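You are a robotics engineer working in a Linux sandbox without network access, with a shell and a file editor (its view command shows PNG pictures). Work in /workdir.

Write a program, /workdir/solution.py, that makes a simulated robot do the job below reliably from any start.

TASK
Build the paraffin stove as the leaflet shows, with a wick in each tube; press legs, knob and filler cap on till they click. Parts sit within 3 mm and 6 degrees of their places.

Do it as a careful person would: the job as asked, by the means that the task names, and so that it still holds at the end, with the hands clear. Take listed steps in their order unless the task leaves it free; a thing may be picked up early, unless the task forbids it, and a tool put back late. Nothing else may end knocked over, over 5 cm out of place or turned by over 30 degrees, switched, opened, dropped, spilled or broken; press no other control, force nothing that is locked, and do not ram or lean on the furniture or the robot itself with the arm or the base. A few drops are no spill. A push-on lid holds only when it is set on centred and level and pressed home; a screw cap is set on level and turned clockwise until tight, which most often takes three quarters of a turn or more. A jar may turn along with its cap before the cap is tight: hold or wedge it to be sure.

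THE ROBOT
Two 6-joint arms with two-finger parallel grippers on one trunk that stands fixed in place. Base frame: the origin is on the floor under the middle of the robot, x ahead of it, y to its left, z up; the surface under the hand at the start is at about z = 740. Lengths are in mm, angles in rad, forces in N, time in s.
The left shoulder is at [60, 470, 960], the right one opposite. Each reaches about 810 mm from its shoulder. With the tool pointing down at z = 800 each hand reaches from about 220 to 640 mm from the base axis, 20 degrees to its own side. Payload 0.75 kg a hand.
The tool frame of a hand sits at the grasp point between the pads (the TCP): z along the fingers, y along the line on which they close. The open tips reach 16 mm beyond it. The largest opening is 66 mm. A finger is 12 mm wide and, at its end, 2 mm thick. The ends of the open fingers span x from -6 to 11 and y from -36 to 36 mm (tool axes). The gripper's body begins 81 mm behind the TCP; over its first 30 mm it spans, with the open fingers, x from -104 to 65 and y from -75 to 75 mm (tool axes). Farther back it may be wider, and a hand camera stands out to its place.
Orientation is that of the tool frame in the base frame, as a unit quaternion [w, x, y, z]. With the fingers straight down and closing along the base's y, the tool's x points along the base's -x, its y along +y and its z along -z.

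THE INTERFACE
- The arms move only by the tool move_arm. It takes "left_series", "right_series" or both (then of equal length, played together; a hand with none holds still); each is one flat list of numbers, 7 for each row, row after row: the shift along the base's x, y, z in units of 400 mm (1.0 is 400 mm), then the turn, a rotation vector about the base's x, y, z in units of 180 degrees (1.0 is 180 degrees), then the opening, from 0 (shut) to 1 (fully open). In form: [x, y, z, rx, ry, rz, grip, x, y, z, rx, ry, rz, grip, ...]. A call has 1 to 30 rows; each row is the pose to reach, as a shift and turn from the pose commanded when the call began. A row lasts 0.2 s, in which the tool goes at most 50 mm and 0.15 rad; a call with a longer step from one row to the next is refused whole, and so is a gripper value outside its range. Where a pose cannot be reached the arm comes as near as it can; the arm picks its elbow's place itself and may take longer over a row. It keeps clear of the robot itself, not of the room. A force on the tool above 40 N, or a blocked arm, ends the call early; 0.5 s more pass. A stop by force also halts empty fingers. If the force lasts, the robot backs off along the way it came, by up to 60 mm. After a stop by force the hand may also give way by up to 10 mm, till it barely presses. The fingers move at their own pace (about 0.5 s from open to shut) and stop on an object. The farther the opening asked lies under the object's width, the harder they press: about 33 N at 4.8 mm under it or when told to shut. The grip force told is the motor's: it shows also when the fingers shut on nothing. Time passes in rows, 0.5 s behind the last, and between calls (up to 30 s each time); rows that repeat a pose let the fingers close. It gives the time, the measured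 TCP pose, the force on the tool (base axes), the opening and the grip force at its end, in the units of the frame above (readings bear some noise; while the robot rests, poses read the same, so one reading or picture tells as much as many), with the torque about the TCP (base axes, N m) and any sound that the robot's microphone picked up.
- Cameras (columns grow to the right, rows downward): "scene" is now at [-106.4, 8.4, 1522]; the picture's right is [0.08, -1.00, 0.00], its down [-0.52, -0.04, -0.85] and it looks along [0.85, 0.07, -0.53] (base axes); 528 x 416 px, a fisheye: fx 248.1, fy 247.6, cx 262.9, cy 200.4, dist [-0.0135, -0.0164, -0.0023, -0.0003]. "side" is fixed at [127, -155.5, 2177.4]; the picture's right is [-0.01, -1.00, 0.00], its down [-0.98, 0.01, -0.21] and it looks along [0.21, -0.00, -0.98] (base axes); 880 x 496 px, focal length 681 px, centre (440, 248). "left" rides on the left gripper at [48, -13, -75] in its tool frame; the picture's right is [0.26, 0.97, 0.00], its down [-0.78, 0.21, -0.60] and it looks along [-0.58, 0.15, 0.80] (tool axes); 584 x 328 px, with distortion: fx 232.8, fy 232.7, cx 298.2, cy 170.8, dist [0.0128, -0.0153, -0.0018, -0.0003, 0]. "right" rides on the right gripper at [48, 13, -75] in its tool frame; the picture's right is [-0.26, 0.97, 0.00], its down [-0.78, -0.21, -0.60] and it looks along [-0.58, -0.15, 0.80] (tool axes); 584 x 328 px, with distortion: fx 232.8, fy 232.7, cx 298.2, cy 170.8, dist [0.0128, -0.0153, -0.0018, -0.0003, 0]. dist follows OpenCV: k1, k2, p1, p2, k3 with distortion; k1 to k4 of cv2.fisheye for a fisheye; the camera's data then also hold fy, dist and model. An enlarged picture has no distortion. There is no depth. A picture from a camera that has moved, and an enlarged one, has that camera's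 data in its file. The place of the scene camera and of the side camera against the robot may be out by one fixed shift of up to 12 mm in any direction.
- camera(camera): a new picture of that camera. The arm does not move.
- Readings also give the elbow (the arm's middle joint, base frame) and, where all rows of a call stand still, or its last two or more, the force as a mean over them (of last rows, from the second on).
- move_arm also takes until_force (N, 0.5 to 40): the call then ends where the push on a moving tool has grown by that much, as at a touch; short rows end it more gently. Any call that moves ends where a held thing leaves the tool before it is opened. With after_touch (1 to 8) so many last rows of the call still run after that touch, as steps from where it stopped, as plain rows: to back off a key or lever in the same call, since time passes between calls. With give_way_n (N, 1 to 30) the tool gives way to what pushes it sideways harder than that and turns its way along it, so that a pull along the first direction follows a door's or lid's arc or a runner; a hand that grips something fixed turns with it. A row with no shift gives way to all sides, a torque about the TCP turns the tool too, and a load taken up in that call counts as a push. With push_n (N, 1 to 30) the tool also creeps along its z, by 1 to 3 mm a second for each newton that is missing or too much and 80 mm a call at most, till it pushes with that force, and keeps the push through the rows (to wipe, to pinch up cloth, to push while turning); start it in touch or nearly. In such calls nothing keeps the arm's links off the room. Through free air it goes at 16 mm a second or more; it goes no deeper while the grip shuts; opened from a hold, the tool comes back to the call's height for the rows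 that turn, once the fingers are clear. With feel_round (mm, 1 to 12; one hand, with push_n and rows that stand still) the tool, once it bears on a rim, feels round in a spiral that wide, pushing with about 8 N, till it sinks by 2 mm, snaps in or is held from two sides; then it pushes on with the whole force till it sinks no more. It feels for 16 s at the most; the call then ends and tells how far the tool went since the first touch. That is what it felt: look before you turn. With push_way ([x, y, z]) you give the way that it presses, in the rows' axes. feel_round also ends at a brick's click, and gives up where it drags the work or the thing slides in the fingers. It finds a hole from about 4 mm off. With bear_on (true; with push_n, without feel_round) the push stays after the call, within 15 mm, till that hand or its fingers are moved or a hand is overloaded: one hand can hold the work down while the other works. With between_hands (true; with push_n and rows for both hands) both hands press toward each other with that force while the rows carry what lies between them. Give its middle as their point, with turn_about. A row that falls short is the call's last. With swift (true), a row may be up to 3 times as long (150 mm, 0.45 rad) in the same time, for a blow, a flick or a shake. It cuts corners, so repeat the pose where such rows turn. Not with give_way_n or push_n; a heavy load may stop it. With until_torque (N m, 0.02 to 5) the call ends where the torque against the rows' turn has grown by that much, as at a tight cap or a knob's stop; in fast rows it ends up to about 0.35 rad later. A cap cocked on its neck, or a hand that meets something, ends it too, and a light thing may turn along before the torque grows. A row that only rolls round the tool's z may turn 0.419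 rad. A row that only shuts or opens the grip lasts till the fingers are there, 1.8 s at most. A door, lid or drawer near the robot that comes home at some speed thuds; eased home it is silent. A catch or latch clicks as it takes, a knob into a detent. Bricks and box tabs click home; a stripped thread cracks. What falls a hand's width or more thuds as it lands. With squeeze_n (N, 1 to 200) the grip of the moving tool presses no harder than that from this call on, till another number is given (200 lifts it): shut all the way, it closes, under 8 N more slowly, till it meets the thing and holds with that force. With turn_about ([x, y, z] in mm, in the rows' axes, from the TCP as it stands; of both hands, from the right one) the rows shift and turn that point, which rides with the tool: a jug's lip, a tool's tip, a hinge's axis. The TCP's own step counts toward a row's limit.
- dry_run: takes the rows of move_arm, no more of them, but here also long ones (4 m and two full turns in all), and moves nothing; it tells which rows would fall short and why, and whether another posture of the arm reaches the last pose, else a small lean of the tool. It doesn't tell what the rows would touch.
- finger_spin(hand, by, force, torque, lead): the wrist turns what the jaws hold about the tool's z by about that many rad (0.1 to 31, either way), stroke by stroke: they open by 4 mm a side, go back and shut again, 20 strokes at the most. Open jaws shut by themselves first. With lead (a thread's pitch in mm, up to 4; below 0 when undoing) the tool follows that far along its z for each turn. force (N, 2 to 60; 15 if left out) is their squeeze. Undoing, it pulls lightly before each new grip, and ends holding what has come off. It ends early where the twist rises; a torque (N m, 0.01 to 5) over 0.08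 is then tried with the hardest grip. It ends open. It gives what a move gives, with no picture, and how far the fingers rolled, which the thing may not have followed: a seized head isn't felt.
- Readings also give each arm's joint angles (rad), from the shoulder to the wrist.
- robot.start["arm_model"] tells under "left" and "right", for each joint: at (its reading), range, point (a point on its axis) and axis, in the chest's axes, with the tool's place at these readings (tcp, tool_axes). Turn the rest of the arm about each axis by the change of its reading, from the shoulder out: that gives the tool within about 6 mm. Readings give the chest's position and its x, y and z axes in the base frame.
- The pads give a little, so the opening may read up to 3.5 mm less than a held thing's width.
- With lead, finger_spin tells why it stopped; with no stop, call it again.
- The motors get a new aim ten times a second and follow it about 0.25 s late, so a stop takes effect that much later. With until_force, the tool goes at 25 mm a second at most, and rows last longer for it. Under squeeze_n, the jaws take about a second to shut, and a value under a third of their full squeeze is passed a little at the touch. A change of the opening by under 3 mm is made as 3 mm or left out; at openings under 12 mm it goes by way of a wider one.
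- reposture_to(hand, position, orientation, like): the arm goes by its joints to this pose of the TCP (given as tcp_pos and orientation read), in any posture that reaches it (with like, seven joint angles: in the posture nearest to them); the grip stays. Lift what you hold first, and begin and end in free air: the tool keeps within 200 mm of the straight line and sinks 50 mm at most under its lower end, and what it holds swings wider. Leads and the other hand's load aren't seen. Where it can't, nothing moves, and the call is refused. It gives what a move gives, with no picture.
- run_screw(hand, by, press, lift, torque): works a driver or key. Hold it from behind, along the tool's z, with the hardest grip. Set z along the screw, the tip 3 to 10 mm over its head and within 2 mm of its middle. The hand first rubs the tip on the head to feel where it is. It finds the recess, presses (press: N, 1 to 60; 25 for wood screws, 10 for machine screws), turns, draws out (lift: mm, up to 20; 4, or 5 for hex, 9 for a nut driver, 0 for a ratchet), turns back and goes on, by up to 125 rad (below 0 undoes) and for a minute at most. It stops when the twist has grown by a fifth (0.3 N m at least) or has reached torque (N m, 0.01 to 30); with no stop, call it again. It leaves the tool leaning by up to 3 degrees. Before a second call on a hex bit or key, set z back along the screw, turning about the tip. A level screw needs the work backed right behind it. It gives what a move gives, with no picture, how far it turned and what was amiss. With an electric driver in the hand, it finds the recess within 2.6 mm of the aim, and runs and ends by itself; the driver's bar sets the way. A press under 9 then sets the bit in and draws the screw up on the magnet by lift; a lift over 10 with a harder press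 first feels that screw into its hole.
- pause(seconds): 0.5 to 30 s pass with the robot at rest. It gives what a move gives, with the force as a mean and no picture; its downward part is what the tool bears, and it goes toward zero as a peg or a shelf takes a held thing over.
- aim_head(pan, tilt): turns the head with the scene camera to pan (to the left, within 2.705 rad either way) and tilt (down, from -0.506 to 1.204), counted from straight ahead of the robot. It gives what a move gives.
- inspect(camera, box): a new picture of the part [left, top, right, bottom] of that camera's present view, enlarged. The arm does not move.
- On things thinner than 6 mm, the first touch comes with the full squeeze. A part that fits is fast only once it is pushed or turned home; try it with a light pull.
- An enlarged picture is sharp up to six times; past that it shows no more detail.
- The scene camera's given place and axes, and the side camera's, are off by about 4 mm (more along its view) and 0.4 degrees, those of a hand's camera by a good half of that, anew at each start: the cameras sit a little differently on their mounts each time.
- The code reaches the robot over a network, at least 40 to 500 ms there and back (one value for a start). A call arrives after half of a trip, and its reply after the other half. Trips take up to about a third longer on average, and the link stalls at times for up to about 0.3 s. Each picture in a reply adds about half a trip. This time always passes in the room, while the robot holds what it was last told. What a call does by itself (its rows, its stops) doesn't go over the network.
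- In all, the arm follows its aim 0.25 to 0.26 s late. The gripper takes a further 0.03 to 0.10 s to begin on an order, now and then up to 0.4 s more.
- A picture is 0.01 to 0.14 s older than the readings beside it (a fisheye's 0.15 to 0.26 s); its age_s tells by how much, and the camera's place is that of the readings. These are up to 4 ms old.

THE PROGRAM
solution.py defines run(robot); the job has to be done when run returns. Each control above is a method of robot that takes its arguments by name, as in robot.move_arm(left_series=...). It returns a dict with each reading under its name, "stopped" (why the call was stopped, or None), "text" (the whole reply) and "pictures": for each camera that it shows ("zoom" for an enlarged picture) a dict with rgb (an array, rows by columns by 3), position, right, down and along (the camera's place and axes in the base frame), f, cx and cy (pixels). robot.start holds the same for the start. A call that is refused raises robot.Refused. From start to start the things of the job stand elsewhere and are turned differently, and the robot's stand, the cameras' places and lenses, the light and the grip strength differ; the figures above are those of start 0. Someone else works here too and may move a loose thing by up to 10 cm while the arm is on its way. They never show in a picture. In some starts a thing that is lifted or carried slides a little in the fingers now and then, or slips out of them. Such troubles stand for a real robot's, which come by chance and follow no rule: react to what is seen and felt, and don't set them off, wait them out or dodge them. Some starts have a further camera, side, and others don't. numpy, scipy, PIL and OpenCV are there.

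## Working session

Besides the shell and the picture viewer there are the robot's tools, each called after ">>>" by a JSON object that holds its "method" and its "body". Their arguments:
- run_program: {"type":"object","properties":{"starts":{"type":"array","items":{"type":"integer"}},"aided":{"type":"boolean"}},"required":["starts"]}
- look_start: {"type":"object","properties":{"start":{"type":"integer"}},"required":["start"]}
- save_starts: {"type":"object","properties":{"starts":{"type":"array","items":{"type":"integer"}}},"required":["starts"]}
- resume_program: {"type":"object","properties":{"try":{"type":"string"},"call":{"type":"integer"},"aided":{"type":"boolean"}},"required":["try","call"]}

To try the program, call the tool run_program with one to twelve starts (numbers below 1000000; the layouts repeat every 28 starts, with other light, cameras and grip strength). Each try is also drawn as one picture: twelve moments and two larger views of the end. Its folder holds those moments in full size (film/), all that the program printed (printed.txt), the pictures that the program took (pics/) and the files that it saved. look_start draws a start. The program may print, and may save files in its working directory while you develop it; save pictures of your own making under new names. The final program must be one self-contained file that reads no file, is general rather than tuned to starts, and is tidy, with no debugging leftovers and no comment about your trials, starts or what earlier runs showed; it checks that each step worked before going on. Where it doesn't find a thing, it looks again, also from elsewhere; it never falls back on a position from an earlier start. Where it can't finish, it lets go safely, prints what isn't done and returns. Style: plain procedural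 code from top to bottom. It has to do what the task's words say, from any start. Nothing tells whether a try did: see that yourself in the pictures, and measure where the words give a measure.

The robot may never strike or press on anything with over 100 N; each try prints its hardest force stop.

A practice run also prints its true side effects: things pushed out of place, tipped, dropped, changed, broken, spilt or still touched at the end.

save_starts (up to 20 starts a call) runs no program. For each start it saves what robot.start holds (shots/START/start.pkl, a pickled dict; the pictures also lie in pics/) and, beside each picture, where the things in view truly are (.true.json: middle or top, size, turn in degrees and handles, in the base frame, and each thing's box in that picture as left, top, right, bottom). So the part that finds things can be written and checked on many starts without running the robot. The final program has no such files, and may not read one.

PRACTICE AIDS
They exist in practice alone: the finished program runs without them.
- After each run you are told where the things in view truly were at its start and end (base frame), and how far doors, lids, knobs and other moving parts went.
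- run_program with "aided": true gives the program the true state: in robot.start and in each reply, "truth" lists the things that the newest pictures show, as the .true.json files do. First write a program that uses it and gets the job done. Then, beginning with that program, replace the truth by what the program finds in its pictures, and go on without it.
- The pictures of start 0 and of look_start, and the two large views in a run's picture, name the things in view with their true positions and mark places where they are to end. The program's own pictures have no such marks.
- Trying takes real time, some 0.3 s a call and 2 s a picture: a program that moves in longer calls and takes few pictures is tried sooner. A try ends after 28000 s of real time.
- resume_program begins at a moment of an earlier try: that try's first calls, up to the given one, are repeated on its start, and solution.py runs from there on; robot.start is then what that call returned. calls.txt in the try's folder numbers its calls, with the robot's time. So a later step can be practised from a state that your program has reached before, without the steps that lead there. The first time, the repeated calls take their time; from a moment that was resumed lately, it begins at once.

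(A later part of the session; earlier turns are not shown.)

```bash
cd /workdir; cat src/i_main.py; cat src/f_find.py
```

```text
# ---------------------------------------------------------------- the job

STEPS = ([('filler cap', shift(*NECK, 62.5)), ('knob', shift(*PIN, 88))]
         + [('wick', shift(*TUBES[i], 62)) for i in (7, 0, 6, 1, 5, 2, 4, 3)]
         + [(name, shift(0, 0, 126)) for name in ('inner sleeve', 'outer sleeve', 'wind shield')]
         + [('flame spreader', shift(0, 0, 203))] + [('leg', shift(*p, 62)) for p in SOCKETS]
         + [('pot stand', shift(0, 0, 227.5))])
ATTEMPTS = 12


def setbacks():
    """What may go wrong in a step: a check fails, a call is refused, or a fit has no solution."""
    return Trouble, WORLD.robot.Refused, ValueError


def prepare():
    """Calibrates both arms and the scene camera on the tank; starts over if the tank is moved meanwhile."""
    for _ in range(3):
        WORLD.tank_guess, WORLD.errors, WORLD.views = WORLD.tank.pose, np.zeros(40), []
        try:
            for arm in WORLD.arms:
                calibrate(arm)
                park(arm)
            return align_scene()
        except setbacks() as trouble:
            print('trying again:', trouble)
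            for arm in WORLD.arms:
                park(arm)
            find_stove()
            survey()
    raise Trouble('the arms could not be calibrated')


def loose(name):
    return [t for t in WORLD.things if t.name == name and t not in WORLD.built]


def seat_for(name, nominal):
    """The seat in the base frame; the flame spreader's follows the inner sleeve half way."""
    seat = WORLD.tank.pose @ nominal
    for part in WORLD.built:
        if name == 'flame spreader' and part.shape is INNER:
            seat[:2, 3] = (seat[:2, 3] + carry(part.pose, INNER.height * UP)[:2]) / 2
    return seat


def make_way(thing, seat):
    """Sets a loose part aside if it stands in the way; the step then has to be planned anew."""
    obstacle = find_obstacle(thing, seat)
    plan = obstacle and plan_stopover(obstacle, seat)
    if plan:
        pick_up(plan)
        set_down(obstacle, seat)
        raise Trouble(f'the {obstacle.name} had to be set aside')


def fetch(choices, seat):
    """Takes the handiest of these parts into a hand. Of like parts a hand prefers those on its own side, which leaves
    the others to the other hand. Where no good grip serves for the seat too, it returns the step that will change
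    the grip."""
    plans = []
    for thing in sorted(choices, key=lambda t: t.tumbled):
        if thing.tumbled and any(plan.merit > -8 for plan in plans):
            break
        WORLD.current = thing
        if not thing.examined and (thing.tumbled or thing.shape is CAP):
            examine(thing)
        plans += filter(None, [plan_transfer(thing, seat)])
    middle = np.mean([t.pose[1, 3] for t in choices])
    best, detour = max(plans, default=None, key=lambda p: p.merit - 2 * p.thing.failures
                       + (p.thing.pose[1, 3] - middle) * p.arm.shoulder[1] / 12000), None
    thing = WORLD.current = best.thing if best else thing
    if best is None or best.merit < (-8.5 if thing.shape in WIDE else -12):
        make_way(thing, seat)
        plan, step = plan_offer(thing, seat) if thing.shape in WIDE else None, hand_over
        if plan is None and thing.shape is not STAND:
            plan, step = plan_stopover(thing, seat), set_down
        if plan and (best is None or plan.merit > best.merit + 5 + 4 * thing.detours):
            best, detour = plan, step
    if best is None:
        thing.examined = False
        examine(thing)
        raise Trouble(f'the {thing.name} cannot be gripped where it is')
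    pick_up(best)
    return detour


def back_off():
    """Takes the hands out of tight spots; a part that has clicked stays where it is."""
    for arm in WORLD.arms:
        try:
            if arm.load and arm.load.fast:
                release(arm)
            withdraw(arm)
        except setbacks() as trouble:
            print('while backing off:', trouble)


def attempt(name, nominal):
    """One go at a part, from wherever it is; tells whether the part then sits in its place."""
    find_missing()
    thing, detour = WORLD.current, None
    for arm in WORLD.arms:
        if arm.load and arm.load is not thing:
            set_down(arm.load, None)
    if thing and not thing.arm and not thing.shape.craft.forces and in_place(thing, seat_for(name, nominal)):
        return seated(thing, seat_for(name, nominal))
    if thing is None or thing.arm is None:
        detour = fetch(list(filter(on_stove, loose(name))) or loose(name), seat_for(name, nominal))
    follow_stove()
    seat, thing = seat_for(name, nominal), WORLD.current
    plan = plan_place(thing, seat) if not detour and thing.failures % 4 < 3 else None
    if plan:
        put_in(thing, seat, plan.postures)
        return thing.fast if thing.shape.craft.forces else seated(thing, seat)
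    thing.detours += 1
    detour = detour or (hand_over if thing.shape is STAND else set_down)
    detour(thing, seat)
    return False


def install(name, nominal):
    """Fits one part, and starts over if a step fails."""
    WORLD.current = None
    for _ in range(ATTEMPTS):
        try:
            done = attempt(name, nominal)
        except setbacks() as trouble:
            print('trying again:', trouble)
            back_off()
            done = WORLD.current is not None and WORLD.current.fast
        thing = WORLD.current
        if done:
            if thing.fast or thing.shape is WICK:
                thing.pose = seat_for(name, nominal)
            return WORLD.built.append(thing)
        if thing:
            thing.failures += 1
    raise Trouble(f'the {name} could not be fitted')


def clear_away():
    """Sets down what a hand still holds and takes both hands away."""
    back_off()
    for arm in WORLD.arms if WORLD.board else ():
        try:
            if arm.load:
                set_down(arm.load, None)
            park(arm)
        except setbacks() as trouble:
            print('while clearing away:', trouble)


def run(robot):
    steps = list(STEPS)
    try:
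        begin(robot)
        prepare()
        while steps:
            install(*steps[0])
            steps.pop(0)
        print('the stove is built')
    except setbacks() as trouble:
        print(f'stopped: {trouble}; not fitted:', ', '.join(name for name, _ in steps))
    clear_away()
# ---------------------------------------------------------------- finding things

BOARD_TOP = 752.
UPRIGHT = [np.eye(4)]
PARTS = (('wick rack', WICK_RACK), ('leg rack', LEG_RACK), ('pot stand', STAND), ('wind shield', SHIELD),
         ('outer sleeve', OUTER), ('inner sleeve', INNER), ('flame spreader', SPREADER), ('filler cap', CAP),
         ('knob', KNOB))
HEAD_AIMS = ((0., 0.9), (0.2, 0.8), (-0.2, 0.8))


def add_thing(name, shape, pose=None):
    WORLD.things.append(Record(name=name, shape=shape, pose=pose, last=None, not_at=[], arm=None, hold=None, failures=0,
                               detours=0, missed=False, home=None, examined=False, fast=False, tumbled=shape is KNOB,
                               handled=False, guesses=[], news=[]))
    return WORLD.things[-1]


def flip(shape):
    return shift(0, 0, shape.height) @ spin(0, np.pi)


def lying(shape):
    """The ways in which a part can lie on its side, whichever end is which."""
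    side = shift(-shape.height / 2, 0, shape.radius) @ spin(1, np.pi / 2)
    turns = np.arange(0, np.pi, np.clip(4 / shape.height, 0.1, 0.4)) if shape.height > 0.8 * shape.radius else []
    return [spin(2, a) @ side for a in turns]


def stances(shape):
    """The ways in which a part can rest on a level surface: upright, on its head and on its side."""
    return UPRIGHT + [flip(shape)] * (shape not in REVERSIBLE) + lying(shape)


def sweep(shape, stance, pic, area, others, most):
    """Likely places of the model in the area (x0, x1, y0, y1), standing as in the given pose."""
    cell = max(0.1 * (camera_pose(pic)[2, 3] - stance[2, 3]), 35)
    found = []
    for x in np.arange(area[0] + cell / 2, area[1] + cell / 2, cell):
        for y in np.arange(area[2] + cell / 2, area[3] + cell / 2, cell):
            T = shift(x, y, 0) @ stance
            if not in_frame(pic, pixels(pic, carry(T, shape.middle)), -20):
                continue
            s = sightings(shape, T, pic, others)
            if len(s.uv) < 10:
                continue
            blur, stride = (3 if shape.radius * s.scale > 20 else 1.5), len(s.uv) // 90 + 1
            steps = np.arange(-cell / 2, cell / 2, blur / s.scale)
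            moves = np.dstack(np.meshgrid(steps, steps)).reshape(-1, 2)
            uv = s.uv[::stride] + np.tensordot(moves, s.J[::stride, :, :2], (-1, -1))
            merit = edge_score(pic, uv, s.normals[::stride], blur).mean(-1) * len(s.uv) / (len(s.uv) + 15)
            if shape.colour:
                inside = pixels(pic, carry(T, core(shape))) + (moves @ s.J[:, :, :2].mean(0).T)[:, None]
                merit += 2 * tint(shape, pic, inside).mean(-1)
            found += [(merit[i], shift(*moves[i], 0) @ T, pic) for i in np.argsort(-merit)[:20]]
    return distinct(found, shape, most)


def distinct(found, shape, most):
    best, spacing = [], max(10, 0.3 * shape.radius)
    for entry in sorted(found, key=lambda f: -f[0]):
        if len(best) < most and all(norm(carry(entry[1] - b[1], shape.middle)) > spacing for b in best):
            best.append(entry)
    return best


def judge(shape, seen):
    """A fit's worth by its edges, by how much of it shows, and by its colour."""
    inside = carry(seen.pose, core(shape))
    colour = np.mean([np.sort(tint(shape, s.pic, pixels(s.pic, inside)))[3:].mean() for s in seen.seen])
    return seen.score * seen.count / (seen.count + 8) * min(4 * seen.seen[0].share, 1) + min(3 * colour, colour)


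def vacant(points, thing):
    """Which points lie outside all other things, where a part could be."""
    free = distance(points, room(thing, WORLD.board)) > -1
    for t in WORLD.things:
        if t.pose is not None and not t.arm and t.shape in (TANK, INNER, OUTER, SHIELD) and t is not thing:
            p = carry(inv(t.pose), points)
            free &= (norm(p[..., :2]) > min(t.shape.radius, 105)) | (p[..., 2] > t.shape.height)
    return free


def grounded(shape, seen):
    """A fit's pose, slid along the line of sight till the part just rests on the board or the table."""
    ray = unit(camera_pose(seen.seen[0].pic)[:3, 3] - carry(seen.pose, shape.middle))
    moves = np.outer(np.arange(-8, 12, 0.5), ray)
    floor = pack([(BOARD, WORLD.board.pose), (TABLE, WORLD.table.pose)])
    first = np.argmax(distance(carry(seen.pose, shape.beads) + moves[:, None], floor).min(1) > -0.2)
    return shift(moves[first]) @ seen.pose if first else seen.pose


def resting_ways(thing):
    """How the thing may stand or lie on the board, and how far it may be off from that."""
    if thing.shape in (WICK_RACK, LEG_RACK):
        return UPRIGHT, slack([5, 5, 0.3], [0.1, 0.1, 2])
    if thing.shape is STAND:
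        levels = (12,) if thing.last is None else (8, 22, 36)
        ways = [shift(0, 0, level) @ spin(2, a * DEG) for level in levels for a in range(-60, 60, 15)]
        return ways, slack([5, 5, 1], [0.5, 0.5, 5]) if thing.last is None else slack(6, 6)
    tumbled = thing.tumbled or thing.shape in SLENDER or len(thing.not_at) > 1
    ways = [shift(0, 0, -3) @ way for way in (stances(thing.shape) if tumbled else UPRIGHT)]
    return ways, slack([5, 5, 4], 18 if thing.shape.height < 30 else 12)


def search(thing, tiles, least, shunned=()):
    """Looks for the thing within the tiles (picture, area), and notes its place if a fit is worth that much."""
    shape, others, best = thing.shape, screens(thing, margin=2.5), None
    ways, doubt = resting_ways(thing)
    floor = WORLD.board.pose.copy()
    floor[:2, 3] = 0

    def possible(T):
        middle = carry(T, shape.middle)
        return (vacant(middle, thing) and all(norm(middle - p) > 12 for p in shunned)
                and sum(evidence(shape, T, pic, others) for pic in thing.news) > -2.5)

    found = [entry for pic, area in tiles for way in ways for entry in sweep(shape, floor @ way, pic, area, others, 4)]
    for _, T, pic in distinct([f for f in found if possible(f[1])], shape, 5):
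        seen = fit(shape, T, doubt, [pic], others)
        if seen.count and judge(shape, seen) > least and possible(seen.pose):
            least, best = judge(shape, seen), seen
    if best:
        thing.pose = best.pose if shape in (WICK_RACK, LEG_RACK, STAND) else grounded(shape, best)
        stock(thing)
    return best is not None


def rests(shape, poses, solids):
    """In which of the poses the part rests on the solids without sinking in; a rod needs both halves borne."""
    above = carry(poses, shape.middle)[:, 2] > WORLD.board.pose[2, 3] - 14
    if shape not in SLENDER:
        return above & (np.abs(distance(carry(poses, shape.beads), solids).min(-1)) < 4)
    gaps = distance(carry(poses, np.outer(np.linspace(3, shape.height - 3, 20), UP)), solids) - shape.radius
    return above & (gaps.min(-1) > -4) & (np.maximum(gaps[:, :11].min(-1), gaps[:, 9:].min(-1)) < 4)


def look_alikes(shape, pose, eye):
    """Poses that give much the same picture: nearer and farther, and for a rod slid along and leaning."""
    middle, poses = carry(pose, shape.middle), pose[None]
    ray = unit(eye - middle)
    if shape in SLENDER:
        across = unit(np.cross(ray, pose[:3, 2]))
        leans = np.array([twist(np.r_[0, 0, 0, across * a], middle) for a in np.arange(-1.3, 1.3, 12 / shape.height)])
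        poses = (leans[:, None] @ pose @ shift(0, 0, np.linspace(-0.4, 0.4, 11) * shape.height)).reshape(-1, 4, 4)
    return (shift(np.outer(np.arange(-84, 85, 4), ray))[:, None] @ poses).reshape(-1, 4, 4)


def evidence(shape, T, pic, others):
    """How far the new edges in a picture speak for the part in this pose; below 0 they speak against it."""
    s = sightings(shape, T, pic, others)
    if not len(s.uv):
        return 0.
    colour = np.sort(tint(shape, pic, pixels(pic, carry(T, core(shape)))))[3:].mean() - 0.12 * bool(shape.colour)
    return (edge_score(pic, s.uv, s.normals, 3) - 0.22 + 2 * colour) @ s.lengths


def search_fallen(thing, tiles):
    """Looks for a part that fell by what is new in the view; it may lie on the stove or lean on a rack. One view
    leaves its depth open, so all poses that suit it are kept as guesses."""
    shape, others, solids, cart = thing.shape, screens(thing), room(thing), pack([(CART, np.eye(4))])
    ways, doubt = resting_ways(thing)
    floor, (x, y) = WORLD.board.pose.copy(), WORLD.tank.pose[:2, 3]
    floor[:2, 3] = 0
    found, rated, thing.news = [], [], []
    for (pic, area), (before, _) in zip(tiles, WORLD.first_tiles):
        pic = new_edges(pic, before)
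        known = [(uv, 4) for part in WORLD.built for uv in sightings(part.shape, part.pose, pic, screens(part)).uv]
        for uv, radius in known + [(pixels(pic, p), 25 + shape.height / 3) for p in thing.not_at]:
            cv2.circle(pic.fields['thin'], uv.round().astype(int).tolist(), int(radius), (0, 0), -1)
        thing.news.append(pic)
        for level, reach in (0, 0), (60, 130), (130, 80):
            where = (x - reach, x + reach, y - reach, y + reach) if level else area
            found += [f for way in ways for f in sweep(shape, shift(level * UP) @ floor @ way, pic, where, cart, 4)]
    for _, T, pic in distinct(found, shape, 10):
        poses = look_alikes(shape, fit(shape, T, doubt, [pic], cart).pose, camera_pose(pic)[:3, 3])
        rated += [(evidence(shape, T, pic, others), T) for T in poses[rests(shape, poses, solids)]]
    thing.guesses, ends = [], [[0, 0, 0], shape.height * UP]
    for worth, T in sorted(rated, key=lambda r: -r[0]):
        apart_by = [norm(carry(T - guess, ends)).max() for guess in thing.guesses]
        alike = not apart_by or min(apart_by) > 8 and apart_by[0] < 60 + shape.height
        if worth > 1.5 and alike and len(apart_by) < 30:
            thing.guesses.append(T)
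    if thing.guesses:
        thing.pose = thing.guesses[0]
    else:
        thing.not_at = []
    return bool(thing.guesses)


def stock(thing):
    """Adds what comes with a thing: the wicks or legs in a rack, the battens under the pot stand."""
    for rack, name, shape, holes in (WICK_RACK, 'wick', WICK, WICK_HOLES), (LEG_RACK, 'leg', LEG, LEG_HOLES):
        for x, y in holes if thing.shape is rack else ():
            add_thing(name, shape, thing.pose @ shift(x, y, 0))
    if thing.shape is STAND and thing.last is None:
        add_thing('battens', BATTENS, thing.pose)


def work_area(x0=-270, x1=240, y0=-510, y1=420):
    x, y = WORLD.board.pose[:2, 3]
    return x + x0, x + x1, y + y0, y + y1


def overview():
    """Enlarged pictures from the scene camera that together cover the work area."""
    tiles = []
    for x0, x1 in (-270, -50), (-50, 240):
        for y0, y1 in (-510, -200), (-200, 110), (110, 420):
            area = work_area(x0, x1, y0, y1)
            corners = [[x, y, WORLD.board.pose[2, 3] + z] for x in area[:2] for y in area[2:] for z in (0, 60)]
            tiles.append((zoom(None, corners, 30), area))
    return tiles


def stove():
    """The tank with all that sits on it, as one model in the tank's frame."""
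    solids, rings, sides, wires = [], [], [], []
    for part in WORLD.built:
        shape, T = part.shape, inv(WORLD.tank.pose) @ part.pose

        def at(z):
            return carry(T, z * UP)

        solids += [(T @ S, half, inner) for S, half, inner in shape.solids]
        rings += [(r, at(z)[2], *carry(T, [x, y, z])[:2]) for r, z, x, y in shape.rings]
        sides += [(r, at(low)[2], at(high)[2], *carry(T, [x, y, high])[:2]) for r, low, high, x, y in shape.sides]
        wires += [(r, at(z)[2], *at(z)[:2]) for r, z, _, _ in shape.wires]
    return model(solids, rings, sides, TANK.lines, wires)


def move_stove(pose):
    change = pose @ inv(WORLD.tank.pose)
    for part in WORLD.built:
        part.pose = change @ part.pose


def find_stove():
    """Finds the tank and what sits on it by the scene camera, anywhere on the board; turns the head if need be."""
    shape, level, others = stove(), WORLD.tank.pose[2, 3], pack([(CART, np.eye(4))])
    doubt = slack([6, 6, 0.1 if WORLD.doubtful else 3], [0.3, 0.3, 5])
    for pan, tilt in HEAD_AIMS:
        take(WORLD.robot.aim_head(pan=pan, tilt=tilt))
        WORLD.scene = photograph(None)
        pic = zoom(None, [[x, y, level] for x in (330, 680) for y in (-330, 330)], 10)
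        for _, T, _ in sweep(shape, shift(0, 0, level), pic, (345, 680, -320, 320), others, 3):
            close = zoom(None, carry(T, shape.middle), 140)
            close.doubt = 0.1 if WORLD.doubtful else close.doubt
            fits = [fit(shape, T @ spin(2, turn * DEG), doubt, [close], others) for turn in range(-45, 46, 15)]
            seen = max(fits, key=lambda s: s.score)
            if seen.score > 0.45:
                WORLD.doubtful = False
                return move_stove(swing(seen.pose[:3, 2], UP, carry(seen.pose, shape.middle)) @ seen.pose)
    raise Trouble('the tank was not found')


def survey():
    """Notes where the board, the racks and the parts are, as far as the scene camera can see them."""
    tiles = overview()
    WORLD.board.pose = fit(BOARD, WORLD.board.pose, slack([8, 8, 0.1], [0.01, 0.01, 1]), [pic for pic, _ in tiles],
                           screens()).pose
    if not any(t.handled and t.pose is None for t in WORLD.things):
        WORLD.first_tiles = tiles
    for thing in [t for t in WORLD.things if t.pose is None]:
        if not (thing.handled and search_fallen(thing, tiles)):
            search(thing, tiles, 0.35, thing.not_at)


def visible(points, pic, camera, others):
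    ahead = carry(inv(camera), points)[:, 2] > 40
    return ahead & in_frame(pic, pixels(pic, points, camera), 15) & ~blocked(points, camera[:3, 3], others)


def scout(thing):
    """Searches with the hands' cameras: first where the scene camera cannot see, and where the thing last was."""
    x0, x1, y0, y1 = work_area(x1=200)
    level = WORLD.board.pose[2, 3] + 8
    spots = np.array([(x, y, level) for x in np.arange(x0 + 30, x1, 18) for y in np.arange(y0, y1, 18)])
    others = screens(thing)
    spots = spots[vacant(spots, thing) & (distance(spots, others) > 6)]
    weights = np.where(blocked(spots, camera_pose(WORLD.scene)[:3, 3], others), 1, 0.03)
    weights *= np.where(spots[:, 0] < WORLD.tank.pose[0, 3] + 70, 1, 0.1)
    if thing.last is not None:
        weights += np.exp(-norm(spots[:, :2] - thing.last[:2]) / 60)
    for _ in range(12):
        options = []
        for target in RNG.choice(spots, 10, p=weights / weights.sum()):
            for arm in [a for a in WORLD.arms if not a.load]:
                for q in lookouts(arm, target, (230, 340), (0, 40 * DEG), count=150, spare=60)[:3]:
                    camera = tool_pose(arm, q) @ arm.mount
                    shown = visible(spots, arm.whole, camera, others) & (norm(spots - target) < 170)
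                    options.append((weights[shown].sum(), arm, q, shown))
        if not options:
            continue
        _, arm, q, shown = max(options, key=lambda o: o[0])
        travel(arm, q)
        open_wide(arm)
        low, high = spots[shown].min(0) - 9, spots[shown].max(0) + 9
        pic = zoom(arm, spots[shown], 20 + thing.shape.radius / 2)
        if search(thing, [(pic, (low[0], high[0], low[1], high[1]))], 0.42):
            return
        weights[shown] *= 0.02
    raise Trouble(f'the {thing.name} was not found')


def find_missing():
    """Looks for whatever is missing: by the scene camera with the arms out of its view, then by the hands'."""
    if WORLD.doubtful or any(t.pose is None for t in WORLD.things):
        for arm in WORLD.arms:
            park(arm, insist=False)
        if WORLD.doubtful:
            find_stove()
        survey()
    for thing in [t for t in WORLD.things if t.pose is None]:
        scout(thing)


def begin(robot):
    """Raises both arms out of the view and takes stock of the table."""
    WORLD.robot = robot
    WORLD.arms = [make_arm(side, robot.start) for side in ('left', 'right')]
    for arm in WORLD.arms:
        arm.whole = develop(robot.start['pictures'][arm.side], arm)
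        find_mount(arm, arm.whole)
    for arm in WORLD.arms:
        hop(arm, np.r_[arm.q[0], arm.rest[1:3], arm.q[3:]])
        hop(arm, arm.rest)
    WORLD.tank = add_thing('tank', TANK, shift(0, 0, BOARD_TOP))
    WORLD.built = [WORLD.tank]
    find_stove()
    WORLD.board, WORLD.table = add_thing('board', BOARD, WORLD.tank.pose), add_thing('table', TABLE, WORLD.tank.pose)
    for name, shape in PARTS:
        add_thing(name, shape)
    survey()
```

```bash
cd /workdir; cat src/h_work.py
```

```text
# ---------------------------------------------------------------- picking up

def doubt_about(thing, pose):
    """How far a thing that stands or lies about may be from this pose."""
    shape, first_look = thing.shape, thing.tumbled and not thing.examined
    if thing.arm or shape is STAND and thing.last is not None:
        return slack(4, 3)
    if shape is STAND:
        return slack([4, 4, 1.5], [0.7, 0.7, 2])
    if shape in SLENDER and pose[2, 2] > 0.97:
        return slack([3.5, 3.5, 1], 0.01) + slack(0.01, [1.5, 1.5, 0.01], pose[:3, 3])
    tilt = 14 if shape in SMALL else 9 if first_look else 5
    return slack([6, 6, 5] if first_look else [4, 4, 2], 0.01) + slack(0.01, [tilt, tilt, 0.01], axes=pose[:3, :3])


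def tumbles(thing):
    """The other poses that a part may have if it has fallen: the guesses so far, and other ways up."""
    shape = thing.shape
    if shape is STAND or shape in SLENDER or thing.examined or thing.arm or not thing.tumbled:
        return thing.guesses[1:]
    ways = stances(shape) + [way @ flip(shape) for way in [thing.pose] + lying(shape) if shape not in REVERSIBLE]
    return thing.guesses[1:] + [shift(carry(thing.pose - way, shape.middle)) @ way for way in ways]


def refit(thing, pics):
    """Corrects the place of a thing that stands or lies about; tells whether the pictures show it."""
    shape, others = thing.shape, screens(thing)
    fits = [fit(shape, pose, doubt_about(thing, pose), pics, others) for pose in [thing.pose] + tumbles(thing)]
    fits = [s for s in fits if not thing.handled or thing.arm or distance(carry(s.pose, shape.middle), others) > 0]
    seen = max(fits, key=lambda s: s.score * s.count / (s.count + 8), default=None)
    if seen is None or seen.score < (0.55 if shape is KNOB else 0.42) or seen.count < 20:
        return False
    if shape is LEG and thing.tumbled and not thing.examined:
        doubt = slack([0.7, 0.7, 4], 0.3, axes=seen.pose[:3, :3])
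        ends = [fit(LEG_ENDS, pose, doubt, pics, others) for pose in (seen.pose, seen.pose @ flip(LEG))]
        seen = max(ends, key=lambda s: s.score + 0.1 * s.pose[2, 2])
    thing.pose, thing.guesses = seen.pose, []
    if thing.arm:
        thing.hold = inv(tool_pose(thing.arm)) @ seen.pose
    return True


def examine(thing):
    """Looks closely at a thing, and from another side if it is not made out; one that fell needs two views."""
    target, others = carry(thing.pose, thing.shape.middle), screens(thing)
    marks = np.vstack([carry(pose, thing.shape.beads) for pose in [thing.pose] + thing.guesses[::3]])
    reach = 125 + 1.5 * max(thing.shape.radius, thing.shape.height / 2)
    views, pics, needed = [], [], 1 + thing.handled
    for _ in range(needed + 1):
        options = []
        for arm in WORLD.arms:
            for q in lookouts(arm, target, (reach, reach + 110), (0, 50 * DEG), count=600)[:40]:
                eye = (tool_pose(arm, q) @ arm.mount)[:3, 3]
                merit = (-3 * blocked(marks, eye, others).mean() - norm(eye - target) / 300 - 0.08 * norm(q - arm.q)
                         + sum(2 * min(norm(unit(eye - target) - view), 0.6) for view in views))
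                options.append((merit, arm, q, unit(eye - target)))
        if not options:
            break
        _, arm, q, view = max(options, key=lambda o: o[0])
        open_wide(arm)
        travel(arm, q)
        steady(arm)
        views.append(view)
        pics.append(zoom(arm, marks, 14))
        thing.examined = len(pics) >= needed and refit(thing, pics[-needed:])
        if thing.examined:
            return
    lose(thing, 'is no longer where it was')


def make_room(arm, postures):
    """Takes the other arm away if it stands near any of these postures."""
    if apart(arm, *arm_balls(arm, postures, load=load_of(arm))).min() < 45:
        park(other(arm))


def pick_up(plan):
    """Closes in on the part, looking twice, and lifts it off the board or out of the other hand."""
    thing, arm, giver = plan.thing, plan.arm, plan.thing.arm
    planned = pose_of(thing)
    grasp = inv(planned) @ tool_pose(arm, plan.pick[2])
    if not giver:
        make_room(arm, plan.pick)
    travel(arm, plan.pick[0])
    set_grip(arm, plan.opening)
    pics, arm.retreat = [], tool_pose(arm)
    for back in (25, 0):
        thing.pose = pose_of(thing)
        marks = carry(thing.pose, thing.shape.beads)
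        pics.append(zoom(arm, marks[norm(marks - carry(thing.pose, grasp[:3, 3])) < 150], 12))
        pics[-1].doubt = 0.25
        if not refit(thing, pics):
            if giver:
                raise Trouble(f'the {thing.name} cannot be made out in the other hand')
            lose(thing, 'is no longer where it was')
        change = gap(thing.pose, planned, grasp[:3, 3])
        tight = clearance(arm, solve(arm, thing.pose @ grasp), room(thing), alone=True) < -2.5
        if norm(change[:3]) > 10 or norm(change[3:]) > 12 * DEG or tight:
            raise Trouble(f'the {thing.name} lies otherwise than it seemed')
        miss = go(arm, thing.pose @ grasp @ shift(0, 0, -back), 3. if back else 1.5, free=back > 0)
    if miss > 4 or not max(plan.width - 5, 1) < set_grip(arm, 0) < plan.width + 3 + 0.25 * plan.skew:
        set_grip(arm, plan.opening)
        raise Trouble(f'the fingers missed the {thing.name}')
    off_centre = carry(inv(tool_pose(arm)) @ thing.pose @ grasp, PAD) - PAD
    arm.retreat = None if giver else pick_stroke(tool_pose(arm), thing)[4]
    thing.home, thing.handled, thing.news = None if giver else thing.pose, True, []
    thing.hold, thing.arm = shift(off_centre * [1, 0, 1]) @ inv(plan.grip), arm
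    arm.load, arm.bearing, WORLD.worker = thing, True, arm
    withdraw(arm)
    if giver:
        release(giver)
        park(giver)


def hand_over(thing, seat):
    """Passes the held part to the other hand."""
    posture = plan_meeting(thing, seat)
    park(other(thing.arm))
    travel(thing.arm, posture)
    steady(thing.arm)
    plan = plan_transfer(thing, seat)
    if plan is None:
        raise Trouble(f'the {thing.name} cannot be handed over')
    pick_up(plan)


# ---------------------------------------------------------------- watching a part go in

def register(pic):
    """Corrects a picture's place by the stove in it, so that what it shows is measured against the stove."""
    shape, pose, others = stove(), WORLD.tank.pose, screens(*WORLD.built)
    pic.doubt = 0.
    for doubt in slack(1.2 if pic.arm else 2.5, 0.35), slack(5, 1.2):
        seen = fit(shape, pose, doubt, [pic], others)
        if seen.score > 0.4 and seen.count > 30:
            pic.fix, pic.doubt = pose @ inv(seen.pose), 0.15
            return True
    return False


def stove_view():
    corners = carry(WORLD.tank.pose, [[x, y, z] for x in (-100, 100) for y in (-100, 100) for z in (30, 200)])
    return zoom(None, corners, 10)


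def align_scene():
    """Sets the scene camera's place right by the tank, so that it shows from now on whether the stove has moved."""
    pic = stove_view()
    if register(pic):
        WORLD.scene_fix = pic.fix @ WORLD.scene_fix


def follow_stove():
    """Checks by the scene camera that the stove still stands where it did."""
    pic, pose = stove_view(), WORLD.tank.pose
    pic.doubt = 0.1
    for doubt in slack([1.5, 1.5, 0.01], [0.01, 0.01, 0.6]), slack([7, 7, 0.01], [0.01, 0.01, 3]):
        seen = fit(stove(), pose, doubt, [pic], screens(*WORLD.built))
        if seen.count < 120:
            return
        if seen.score > 0.42:
            return move_stove(seen.pose)
    WORLD.doubtful = True
    raise Trouble('the stove is no longer where it was')


def seat_marks(thing, seat):
    """The foot of the part, and the mouth that it has to enter."""
    foot = thing.shape.beads[thing.shape.beads[:, 2] < 1] * [1.05, 1.05, 1]
    return np.vstack([carry(pose_of(thing), foot + 2 * UP), carry(seat, foot + (thing.shape.craft.entry + 1) * UP)])


def shown_share(marks, camera, others, balls):
    eye, ahead = camera[:3, 3], unit(carry(inv(camera), marks))
    return 1 - (blocked(marks, eye, others) | shaded(marks, eye, *balls) | (np.abs(ahead[:, 1]) > 0.55)).mean()


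def stance_now():
    return [(a, a.q, a.width) for a in WORLD.arms]


def watch_from(arm, thing, marks, postures, eyes):
    """Sets the free arm's camera where it sees the marks well, across the views so far, and out of the way."""
    others, target, carrier = screens(thing), marks.mean(0), other(arm)
    reach = 150 + 0.9 * thing.shape.radius
    options = lookouts(arm, target, (reach, reach + 150), (35 * DEG, 85 * DEG), count=2500, spare=40)
    options = np.vstack([arm.q, options[:150]])
    balls = arm_balls(arm, options)
    options = options[np.min([apart(arm, *balls, q) for q in postures], 0) > 45]
    hand, merits = arm_balls(carrier, carrier.q), []
    flat = np.array([1, 1, 0.15 if thing.shape in SLENDER else 0.7])
    for q in options:
        camera = tool_pose(arm, q) @ arm.mount
        view = unit(target - camera[:3, 3])
        across = min([norm(np.cross(unit((target - e) * flat), unit(view * flat))) for e in eyes] + [0.75])
        merits.append(4 * shown_share(marks, camera, others, hand) + 3 * across - abs(view[2] + 0.45)
                      - abs(norm(target - camera[:3, 3]) - reach) / 250 - max(stretch(q) - 555, 0) / 40
                      - 9 * (view @ camera[:3, :3] @ [0, -0.25, 0.97] < 0.965)
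                      - 0.1 * norm(q - arm.q) + 0.35 * np.array_equal(q, arm.q))
    for best in [options[i] for i in np.argsort(merits)[::-1][:4] if merits[i] > 0.5]:
        if np.array_equal(best, arm.q):
            return True
        if route(arm, best):
            travel(arm, best)
            set_grip(arm, 66) if arm.grip < 1 else steady(arm)
            return True
    return False


def stove_picture(arm, thing, marks):
    """A picture of the part and its surroundings on the stove, if the stove is recognised in it."""
    pic = zoom(arm, marks, max(42 - thing.shape.radius, 18))
    return [pic] if register(pic) else []


def foot_doubt(seen, shape):
    lever = seen.pose[:3, 3] - carry(seen.pose, shape.middle)
    foot = np.c_[np.eye(3), np.cross(lever, np.eye(3))]
    return np.sqrt(np.linalg.eigvalsh((foot @ seen.cover @ foot.T)[:2, :2]).max())


def measure(thing, seat, postures):
    """Finds how the held part hangs in the fingers and against the stove, by views from several sides; by more of
    them once the part has missed its seat."""
    arm, shape, tool, pose = thing.arm, thing.shape, tool_pose(thing.arm), pose_of(thing)
    marks, others, balls = seat_marks(thing, seat), screens(thing), robot_balls(stance_now())
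    body = carry(pose, shape.beads[shape.beads[:, 2] < 95])
    pics, found = [], None
    if shown_share(marks, camera_pose(WORLD.scene), others, balls) > 0.4:
        pics += stove_picture(None, thing, np.vstack([marks, body]))
    if shown_share(body, tool @ arm.mount, others, balls) > 0.3 and (not pics or shape.radius > 20):
        pics += stove_picture(arm, thing, np.vstack([marks, body]))
    for look in range(3):
        if watch_from(other(arm), thing, marks, postures, [camera_pose(p)[:3, 3] for p in pics if p.arm or not look]):
            for pic in stove_picture(other(arm), thing, np.vstack([marks, body])):
                drift = tool_pose(arm) @ inv(tool)
                pic.fix = inv(drift) @ pic.fix
                pics.append(pic)
        for wide in (1, 3) if pics else ():
            doubt = slack(1, 0.3) + slack(wide * np.array([1.5, 0.5, 1.5]), wide * np.array([2, 3.5, 2]),
                                          carry(tool, PAD), tool[:3, :3])
            seen = fit(shape, pose, doubt, pics, others)
            if seen.score > (0.42 if found is None or wide == 1 else found.score + 0.04) and seen.count > 25:
                found = seen
            if seen.score > 0.6:
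                break
        if found and foot_doubt(found, shape) < 0.7 and (look or not thing.missed):
            break
    if found is None and not pics:
        WORLD.doubtful = True
        raise Trouble('the stove is no longer where it was')
    if found is None:
        raise Trouble(f'the {thing.name} cannot be made out in the fingers')
    thing.hold = inv(tool) @ found.pose


def aligned(thing, seat):
    """The tool's pose that has the held part in its seat, with the least turn from where it is now."""
    return nearest_seat(thing, seat) @ inv(thing.hold)


def nearest_seat(thing, seat):
    pose = pose_of(thing)
    if thing.shape is STAND:
        return min(seat @ thing.shape.craft.turns, key=lambda T: norm(gap(T, pose)[3:]))
    goal = swing(pose[:3, 2], seat[:3, 2], np.zeros(3)) @ pose
    goal[:3, 3] = seat[:3, 3]
    return goal


def height_over(thing, seat):
    return (pose_of(thing) - seat)[2, 3]


def align(thing, seat, hover, postures):
    """Holds the part straight over its seat, as the cameras confirm."""
    arm, craft = thing.arm, thing.shape.craft
    for _ in range(4):
        go(arm, shift(hover * UP) @ aligned(thing, seat), 3., thing.hold[:3, 3])
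        measure(thing, seat, postures)
        low = solve(arm, shift(craft.short * UP) @ aligned(thing, seat))
        if clearance(arm, low, room(thing), alone=True) < -1 or not reachable(low, -0.08):
            raise Trouble(f'the {thing.name} has shifted in the fingers')
        miss = gap(shift(hover * UP) @ aligned(thing, seat), tool_pose(arm), thing.hold[:3, 3])
        if norm(miss[:2]) < 6 and norm(miss[3:]) < 6 * DEG:
            return
    raise Trouble(f'the {thing.name} does not come over its seat')


def enter(thing, seat):
    """Lets the part's foot into the mouth of its seat; if it sits on the rim, it is rubbed about a little."""
    arm, craft = thing.arm, thing.shape.craft
    foot = thing.hold[:3, 3]
    go(arm, shift((craft.entry + 5) * UP) @ aligned(thing, seat), 1.2, foot)
    deep = shift((craft.entry - 8) * UP) @ aligned(thing, seat)
    for aside in [np.zeros(3)] + [polar(r, a + r) for r in (1.5, 3) for a in np.arange(4) * np.pi / 2]:
        glide(arm, shift(aside) @ deep, 3, free=False)
        if height_over(thing, seat) < craft.entry - 3.5:
            return True
    return False


def press(arm, thing, home, forces):
    """Pushes straight down towards the tool pose at which the part is home, ever harder, till it clicks."""
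    for force in forces:
        if thing.fast:
            break
        q = solve(arm, shift(max((tool_pose(arm) - home)[2, 3] - 3, 0) * UP) @ home)
        way = -np.sign(jacobian(arm, q, PAD)[2]) * [0, 1, 1, 0, 1, 0]
        if play(arm, [aim_for(arm, q, 0.6 * way) + strain_for(arm, q, PAD, -force * UP)] * 4)['stopped']:
            break
    steady(arm)
    return thing.fast


def let_go(arm):
    thing, arm.load = arm.load, None
    if thing.arm is arm:
        thing.pose, thing.arm = pose_of(thing), None
    set_grip(arm, arm.width + 11)


def release(arm):
    """Opens the fingers and draws the hand back."""
    let_go(arm)
    arm.retreat = tool_pose(arm) @ shift(0, 0, -55)
    withdraw(arm)


def tamp(thing, seat):
    """Lets go of a small part that sits on its seat, and presses on its top with the shut fingers."""
    arm, shape, held = thing.arm, thing.shape, aligned(thing, seat)
    tips = carry(inv(thing.hold), FINGERS[:, :3])
    rise = shape.height - (tips[:, 2] - FINGERS[:, 3])[norm(tips[:, :2]) < 0.7 * shape.radius].min()
    above = shift((rise + 8) * UP) @ held
    let_go(arm)
    go(arm, above, 1.5, free=False)
    arm.retreat = above @ shift(0, 0, -40)
    if set_grip(arm, 0) < 3:
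        go(arm, above, 1.2)
        glide(arm, shift(rise * UP) @ held, 3, free=False)
        press(arm, thing, shift(rise * UP) @ held, FORCES)
        glide(arm, above, 5, free=False)
    withdraw(arm)


def put_in(thing, seat, postures):
    """Carries the held part to its seat and fits it there."""
    arm, craft = thing.arm, thing.shape.craft
    make_room(arm, postures)
    travel(arm, postures[0])
    for hover in craft.hovers + craft.hovers[-1:]:
        align(thing, seat, hover, postures)
        if hover > craft.hovers[-1]:
            continue
        arm.retreat = shift(hover * UP) @ aligned(thing, seat)
        if enter(thing, seat) or thing.fast:
            arm.bearing = False
            glide(arm, shift((craft.short - 2) * UP) @ aligned(thing, seat), 6, free=False)
            if not craft.forces or press(arm, thing, aligned(thing, seat), craft.forces):
                return release(arm)
            if thing.shape in SMALL:
                return tamp(thing, seat)
        thing.missed = True
    raise Trouble(f'the {thing.name} does not go home')


def set_down(thing, seat):
    """Sets the held part down on the board, where it can best be taken on to the seat."""
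    arm, plan = thing.arm, plan_stopover(thing, seat)
    if plan is None:
        raise Trouble(f'there is no place for the {thing.name}')
    make_room(arm, plan.postures)
    travel(arm, plan.postures[0])
    go(arm, shift(8 * UP) @ aligned(thing, plan.place), 2.)
    arm.bearing = False
    glide(arm, shift(-2 * UP) @ aligned(thing, plan.place), 3, free=False)
    release(arm)
    thing.pose = nearest_seat(thing, plan.place)


def in_place(thing, seat):
    """A part can stand proud of its seat, but hardly sink below it."""
    miss = gap(thing.pose, nearest_seat(thing, seat), thing.shape.middle)
    return norm(miss[:3] * [1, 1, 0.8 if miss[2] > 0 else 0.35]) < 2.7 and norm(miss[3:]) < 4 * DEG


def seated(thing, seat):
    """Looks at the part that was let go, from elsewhere too if in doubt; tells whether it sits in its place."""
    shape, others, balls = thing.shape, screens(thing), robot_balls(stance_now())
    guess, watcher = nearest_seat(thing, seat), other(WORLD.worker)
    marks = carry(guess, shape.beads)
    marks = marks[~blocked(marks, marks.mean(0) + 500 * UP, others)]
    pics, found = [], False
    for arm in watcher, WORLD.worker, None:
        camera = tool_pose(arm) @ arm.mount if arm else camera_pose(WORLD.scene)
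        if len(pics) < 2 and shown_share(marks, camera, others, balls) > 0.3:
            pics += stove_picture(arm, thing, marks)
    for look in range(3):
        if look and watch_from(watcher, thing, marks, [WORLD.worker.q], [camera_pose(p)[:3, 3] for p in pics]):
            pics += stove_picture(watcher, thing, marks)
        for doubt in (slack([1, 1, 3], [1.5, 1.5, 0.5]), slack([3, 3, 8], [5, 5, 1])) if pics else ():
            seen = fit(shape, guess, doubt, pics, others)
            if seen.score > 0.42:
                thing.pose, found = seen.pose, True
                break
        if found and (look or in_place(thing, seat)):
            return in_place(thing, seat)
    lose(thing, 'is not seen in its place')
```

```bash
cd /workdir; for n in 134 139 140; do echo == $n; cat runs/035_start$n/printed.txt; ls runs/035_start$n; done
```

```text
== 134
trying again: the filler cap is no longer where it was
trying again: the stove is no longer where it was
trying again: the filler cap cannot be made out in the fingers
trying again: the filler cap lies otherwise than it seemed
trying again: the filler cap cannot be gripped where it is
trying again: the filler cap cannot be gripped where it is
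trying again: the filler cap cannot be gripped where it is
trying again: the filler cap cannot be gripped where it is
trying again: the filler cap cannot be gripped where it is
trying again: the filler cap cannot be gripped where it is
trying again: the filler cap cannot be gripped where it is
stopped: the filler cap could not be fitted; not fitted: filler cap, knob, wick, wick, wick, wick, wick, wick, wick, wick, inner sleeve, outer sleeve, wind shield, flame spreader, leg, leg, leg, pot stand
calls.txt
film
film.png
pics
printed.txt
solution.py
== 139
trying again: the filler cap is no longer where it was
trying again: the filler cap is no longer where it was
trying again: the filler cap is no longer where it was
trying again: the filler cap is no longer where it was
trying again: the filler cap is no longer where it was
trying again: the filler cap is no longer where it was
trying again: the filler cap is no longer where it was
trying again: the filler cap is no longer where it was
trying again: the filler cap is no longer where it was
trying again: the filler cap is no longer where it was
trying again: the filler cap is no longer where it was
trying again: the filler cap is no longer where it was
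stopped: the filler cap could not be fitted; not fitted: filler cap, knob, wick, wick, wick, wick, wick, wick, wick, wick, inner sleeve, outer sleeve, wind shield, flame spreader, leg, leg, leg, pot stand
calls.txt
film
film.png
pics
printed.txt
solution.py
== 140
trying again: the leg has slipped out of the fingers
trying again: the pot stand cannot be made out in the other hand
trying again: the pot stand cannot be made out in the other hand
trying again: the pot stand cannot be made out in the other hand
trying again: the pot stand cannot be made out in the other hand
trying again: the pot stand cannot be made out in the other hand
trying again: the pot stand cannot be made out in the other hand
trying again: the pot stand has slipped out of the fingers
trying again: the pot stand was not found
trying again: the pot stand is no longer where it was
trying again: the pot stand is no longer where it was
trying again: the pot stand is no longer where it was
trying again: the pot stand is no longer where it was
stopped: the pot stand could not be fitted; not fitted: pot stand
calls.txt
film
film.png
pics
printed.txt
solution.py
```

View /workdir/runs/035_start134/film.png

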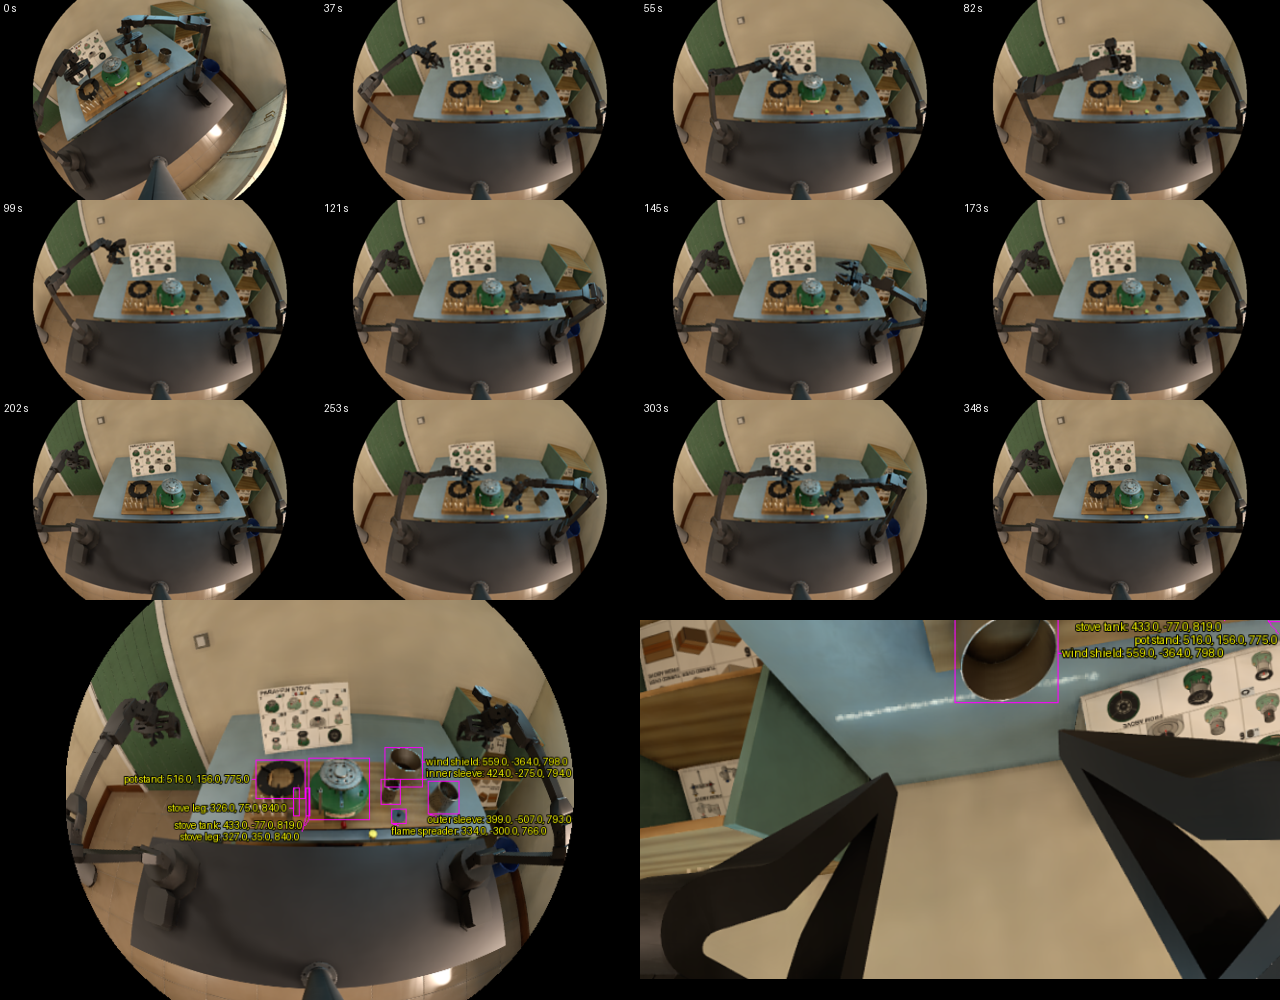

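```bash
cd /workdir; cat > mont.py <<'E'
import sys, glob
from PIL import Image, ImageDraw
d=sys.argv[1]; cols=int(sys.argv[2]); w=int(sys.argv[3]); ns=sys.argv[4:]
ims=[]
for n in ns:
    f=sorted(glob.glob(f'{d}/pics/{int(n):03d}_*.png'))[0]
    im=Image.open(f).convert('RGB'); s=min(w/im.width, w*0.75/im.height); im=im.resize((int(im.width*s),int(im.height*s)))
    ImageDraw.Draw(im).text((4,4),n,fill=(255,255,0)); ims.append(im)
rows=(len(ims)+cols-1)//cols; h=int(w*0.75)
M=Image.new('RGB',(cols*w,rows*h))
for i,im in enumerate(ims): M.paste(im,((i%cols)*w,(i//cols)*h))
M.save('/tmp/mont.png')
E
ls runs/035_start134/pics | grep png | tr '\n' ' '; python3 mont.py runs/035_start134 4 400 120 124 129 140 144 147 149 156 179 183 188 193 194 208 ; cp /tmp/mont.png /tmp/m134.png
```

```text
000_left.png 000_right.png 000_scene.png 000_side.png 007_scene.png 008_zoom.png 009_zoom.png 010_zoom.png 011_zoom.png 012_zoom.png 013_zoom.png 014_zoom.png 015_zoom.png 020_zoom.png 026_zoom.png 033_zoom.png 040_zoom.png 046_zoom.png 052_zoom.png 059_zoom.png 064_zoom.png 068_zoom.png 074_zoom.png 079_zoom.png 085_zoom.png 090_zoom.png 095_zoom.png 099_zoom.png 105_zoom.png 112_zoom.png 117_zoom.png 120_zoom.png 124_zoom.png 129_zoom.png 132_zoom.png 133_zoom.png 134_zoom.png 135_zoom.png 136_zoom.png 137_zoom.png 140_zoom.png 144_zoom.png 147_zoom.png 149_zoom.png 156_zoom.png 161_scene.png 162_zoom.png 163_zoom.png 164_zoom.png 165_zoom.png 166_zoom.png 167_zoom.png 168_zoom.png 169_zoom.png 170_zoom.png 179_zoom.png 183_zoom.png 188_zoom.png 193_zoom.png 194_zoom.png 208_zoom.png 214_zoom.png 219_zoom.png 223_zoom.png 227_zoom.png 232_zoom.png 237_zoom.png 242_zoom.png 246_zoom.png 250_zoom.png 255_zoom.png 259_zoom.png 263_zoom.png 268_zoom.png 272_zoom.png 
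```

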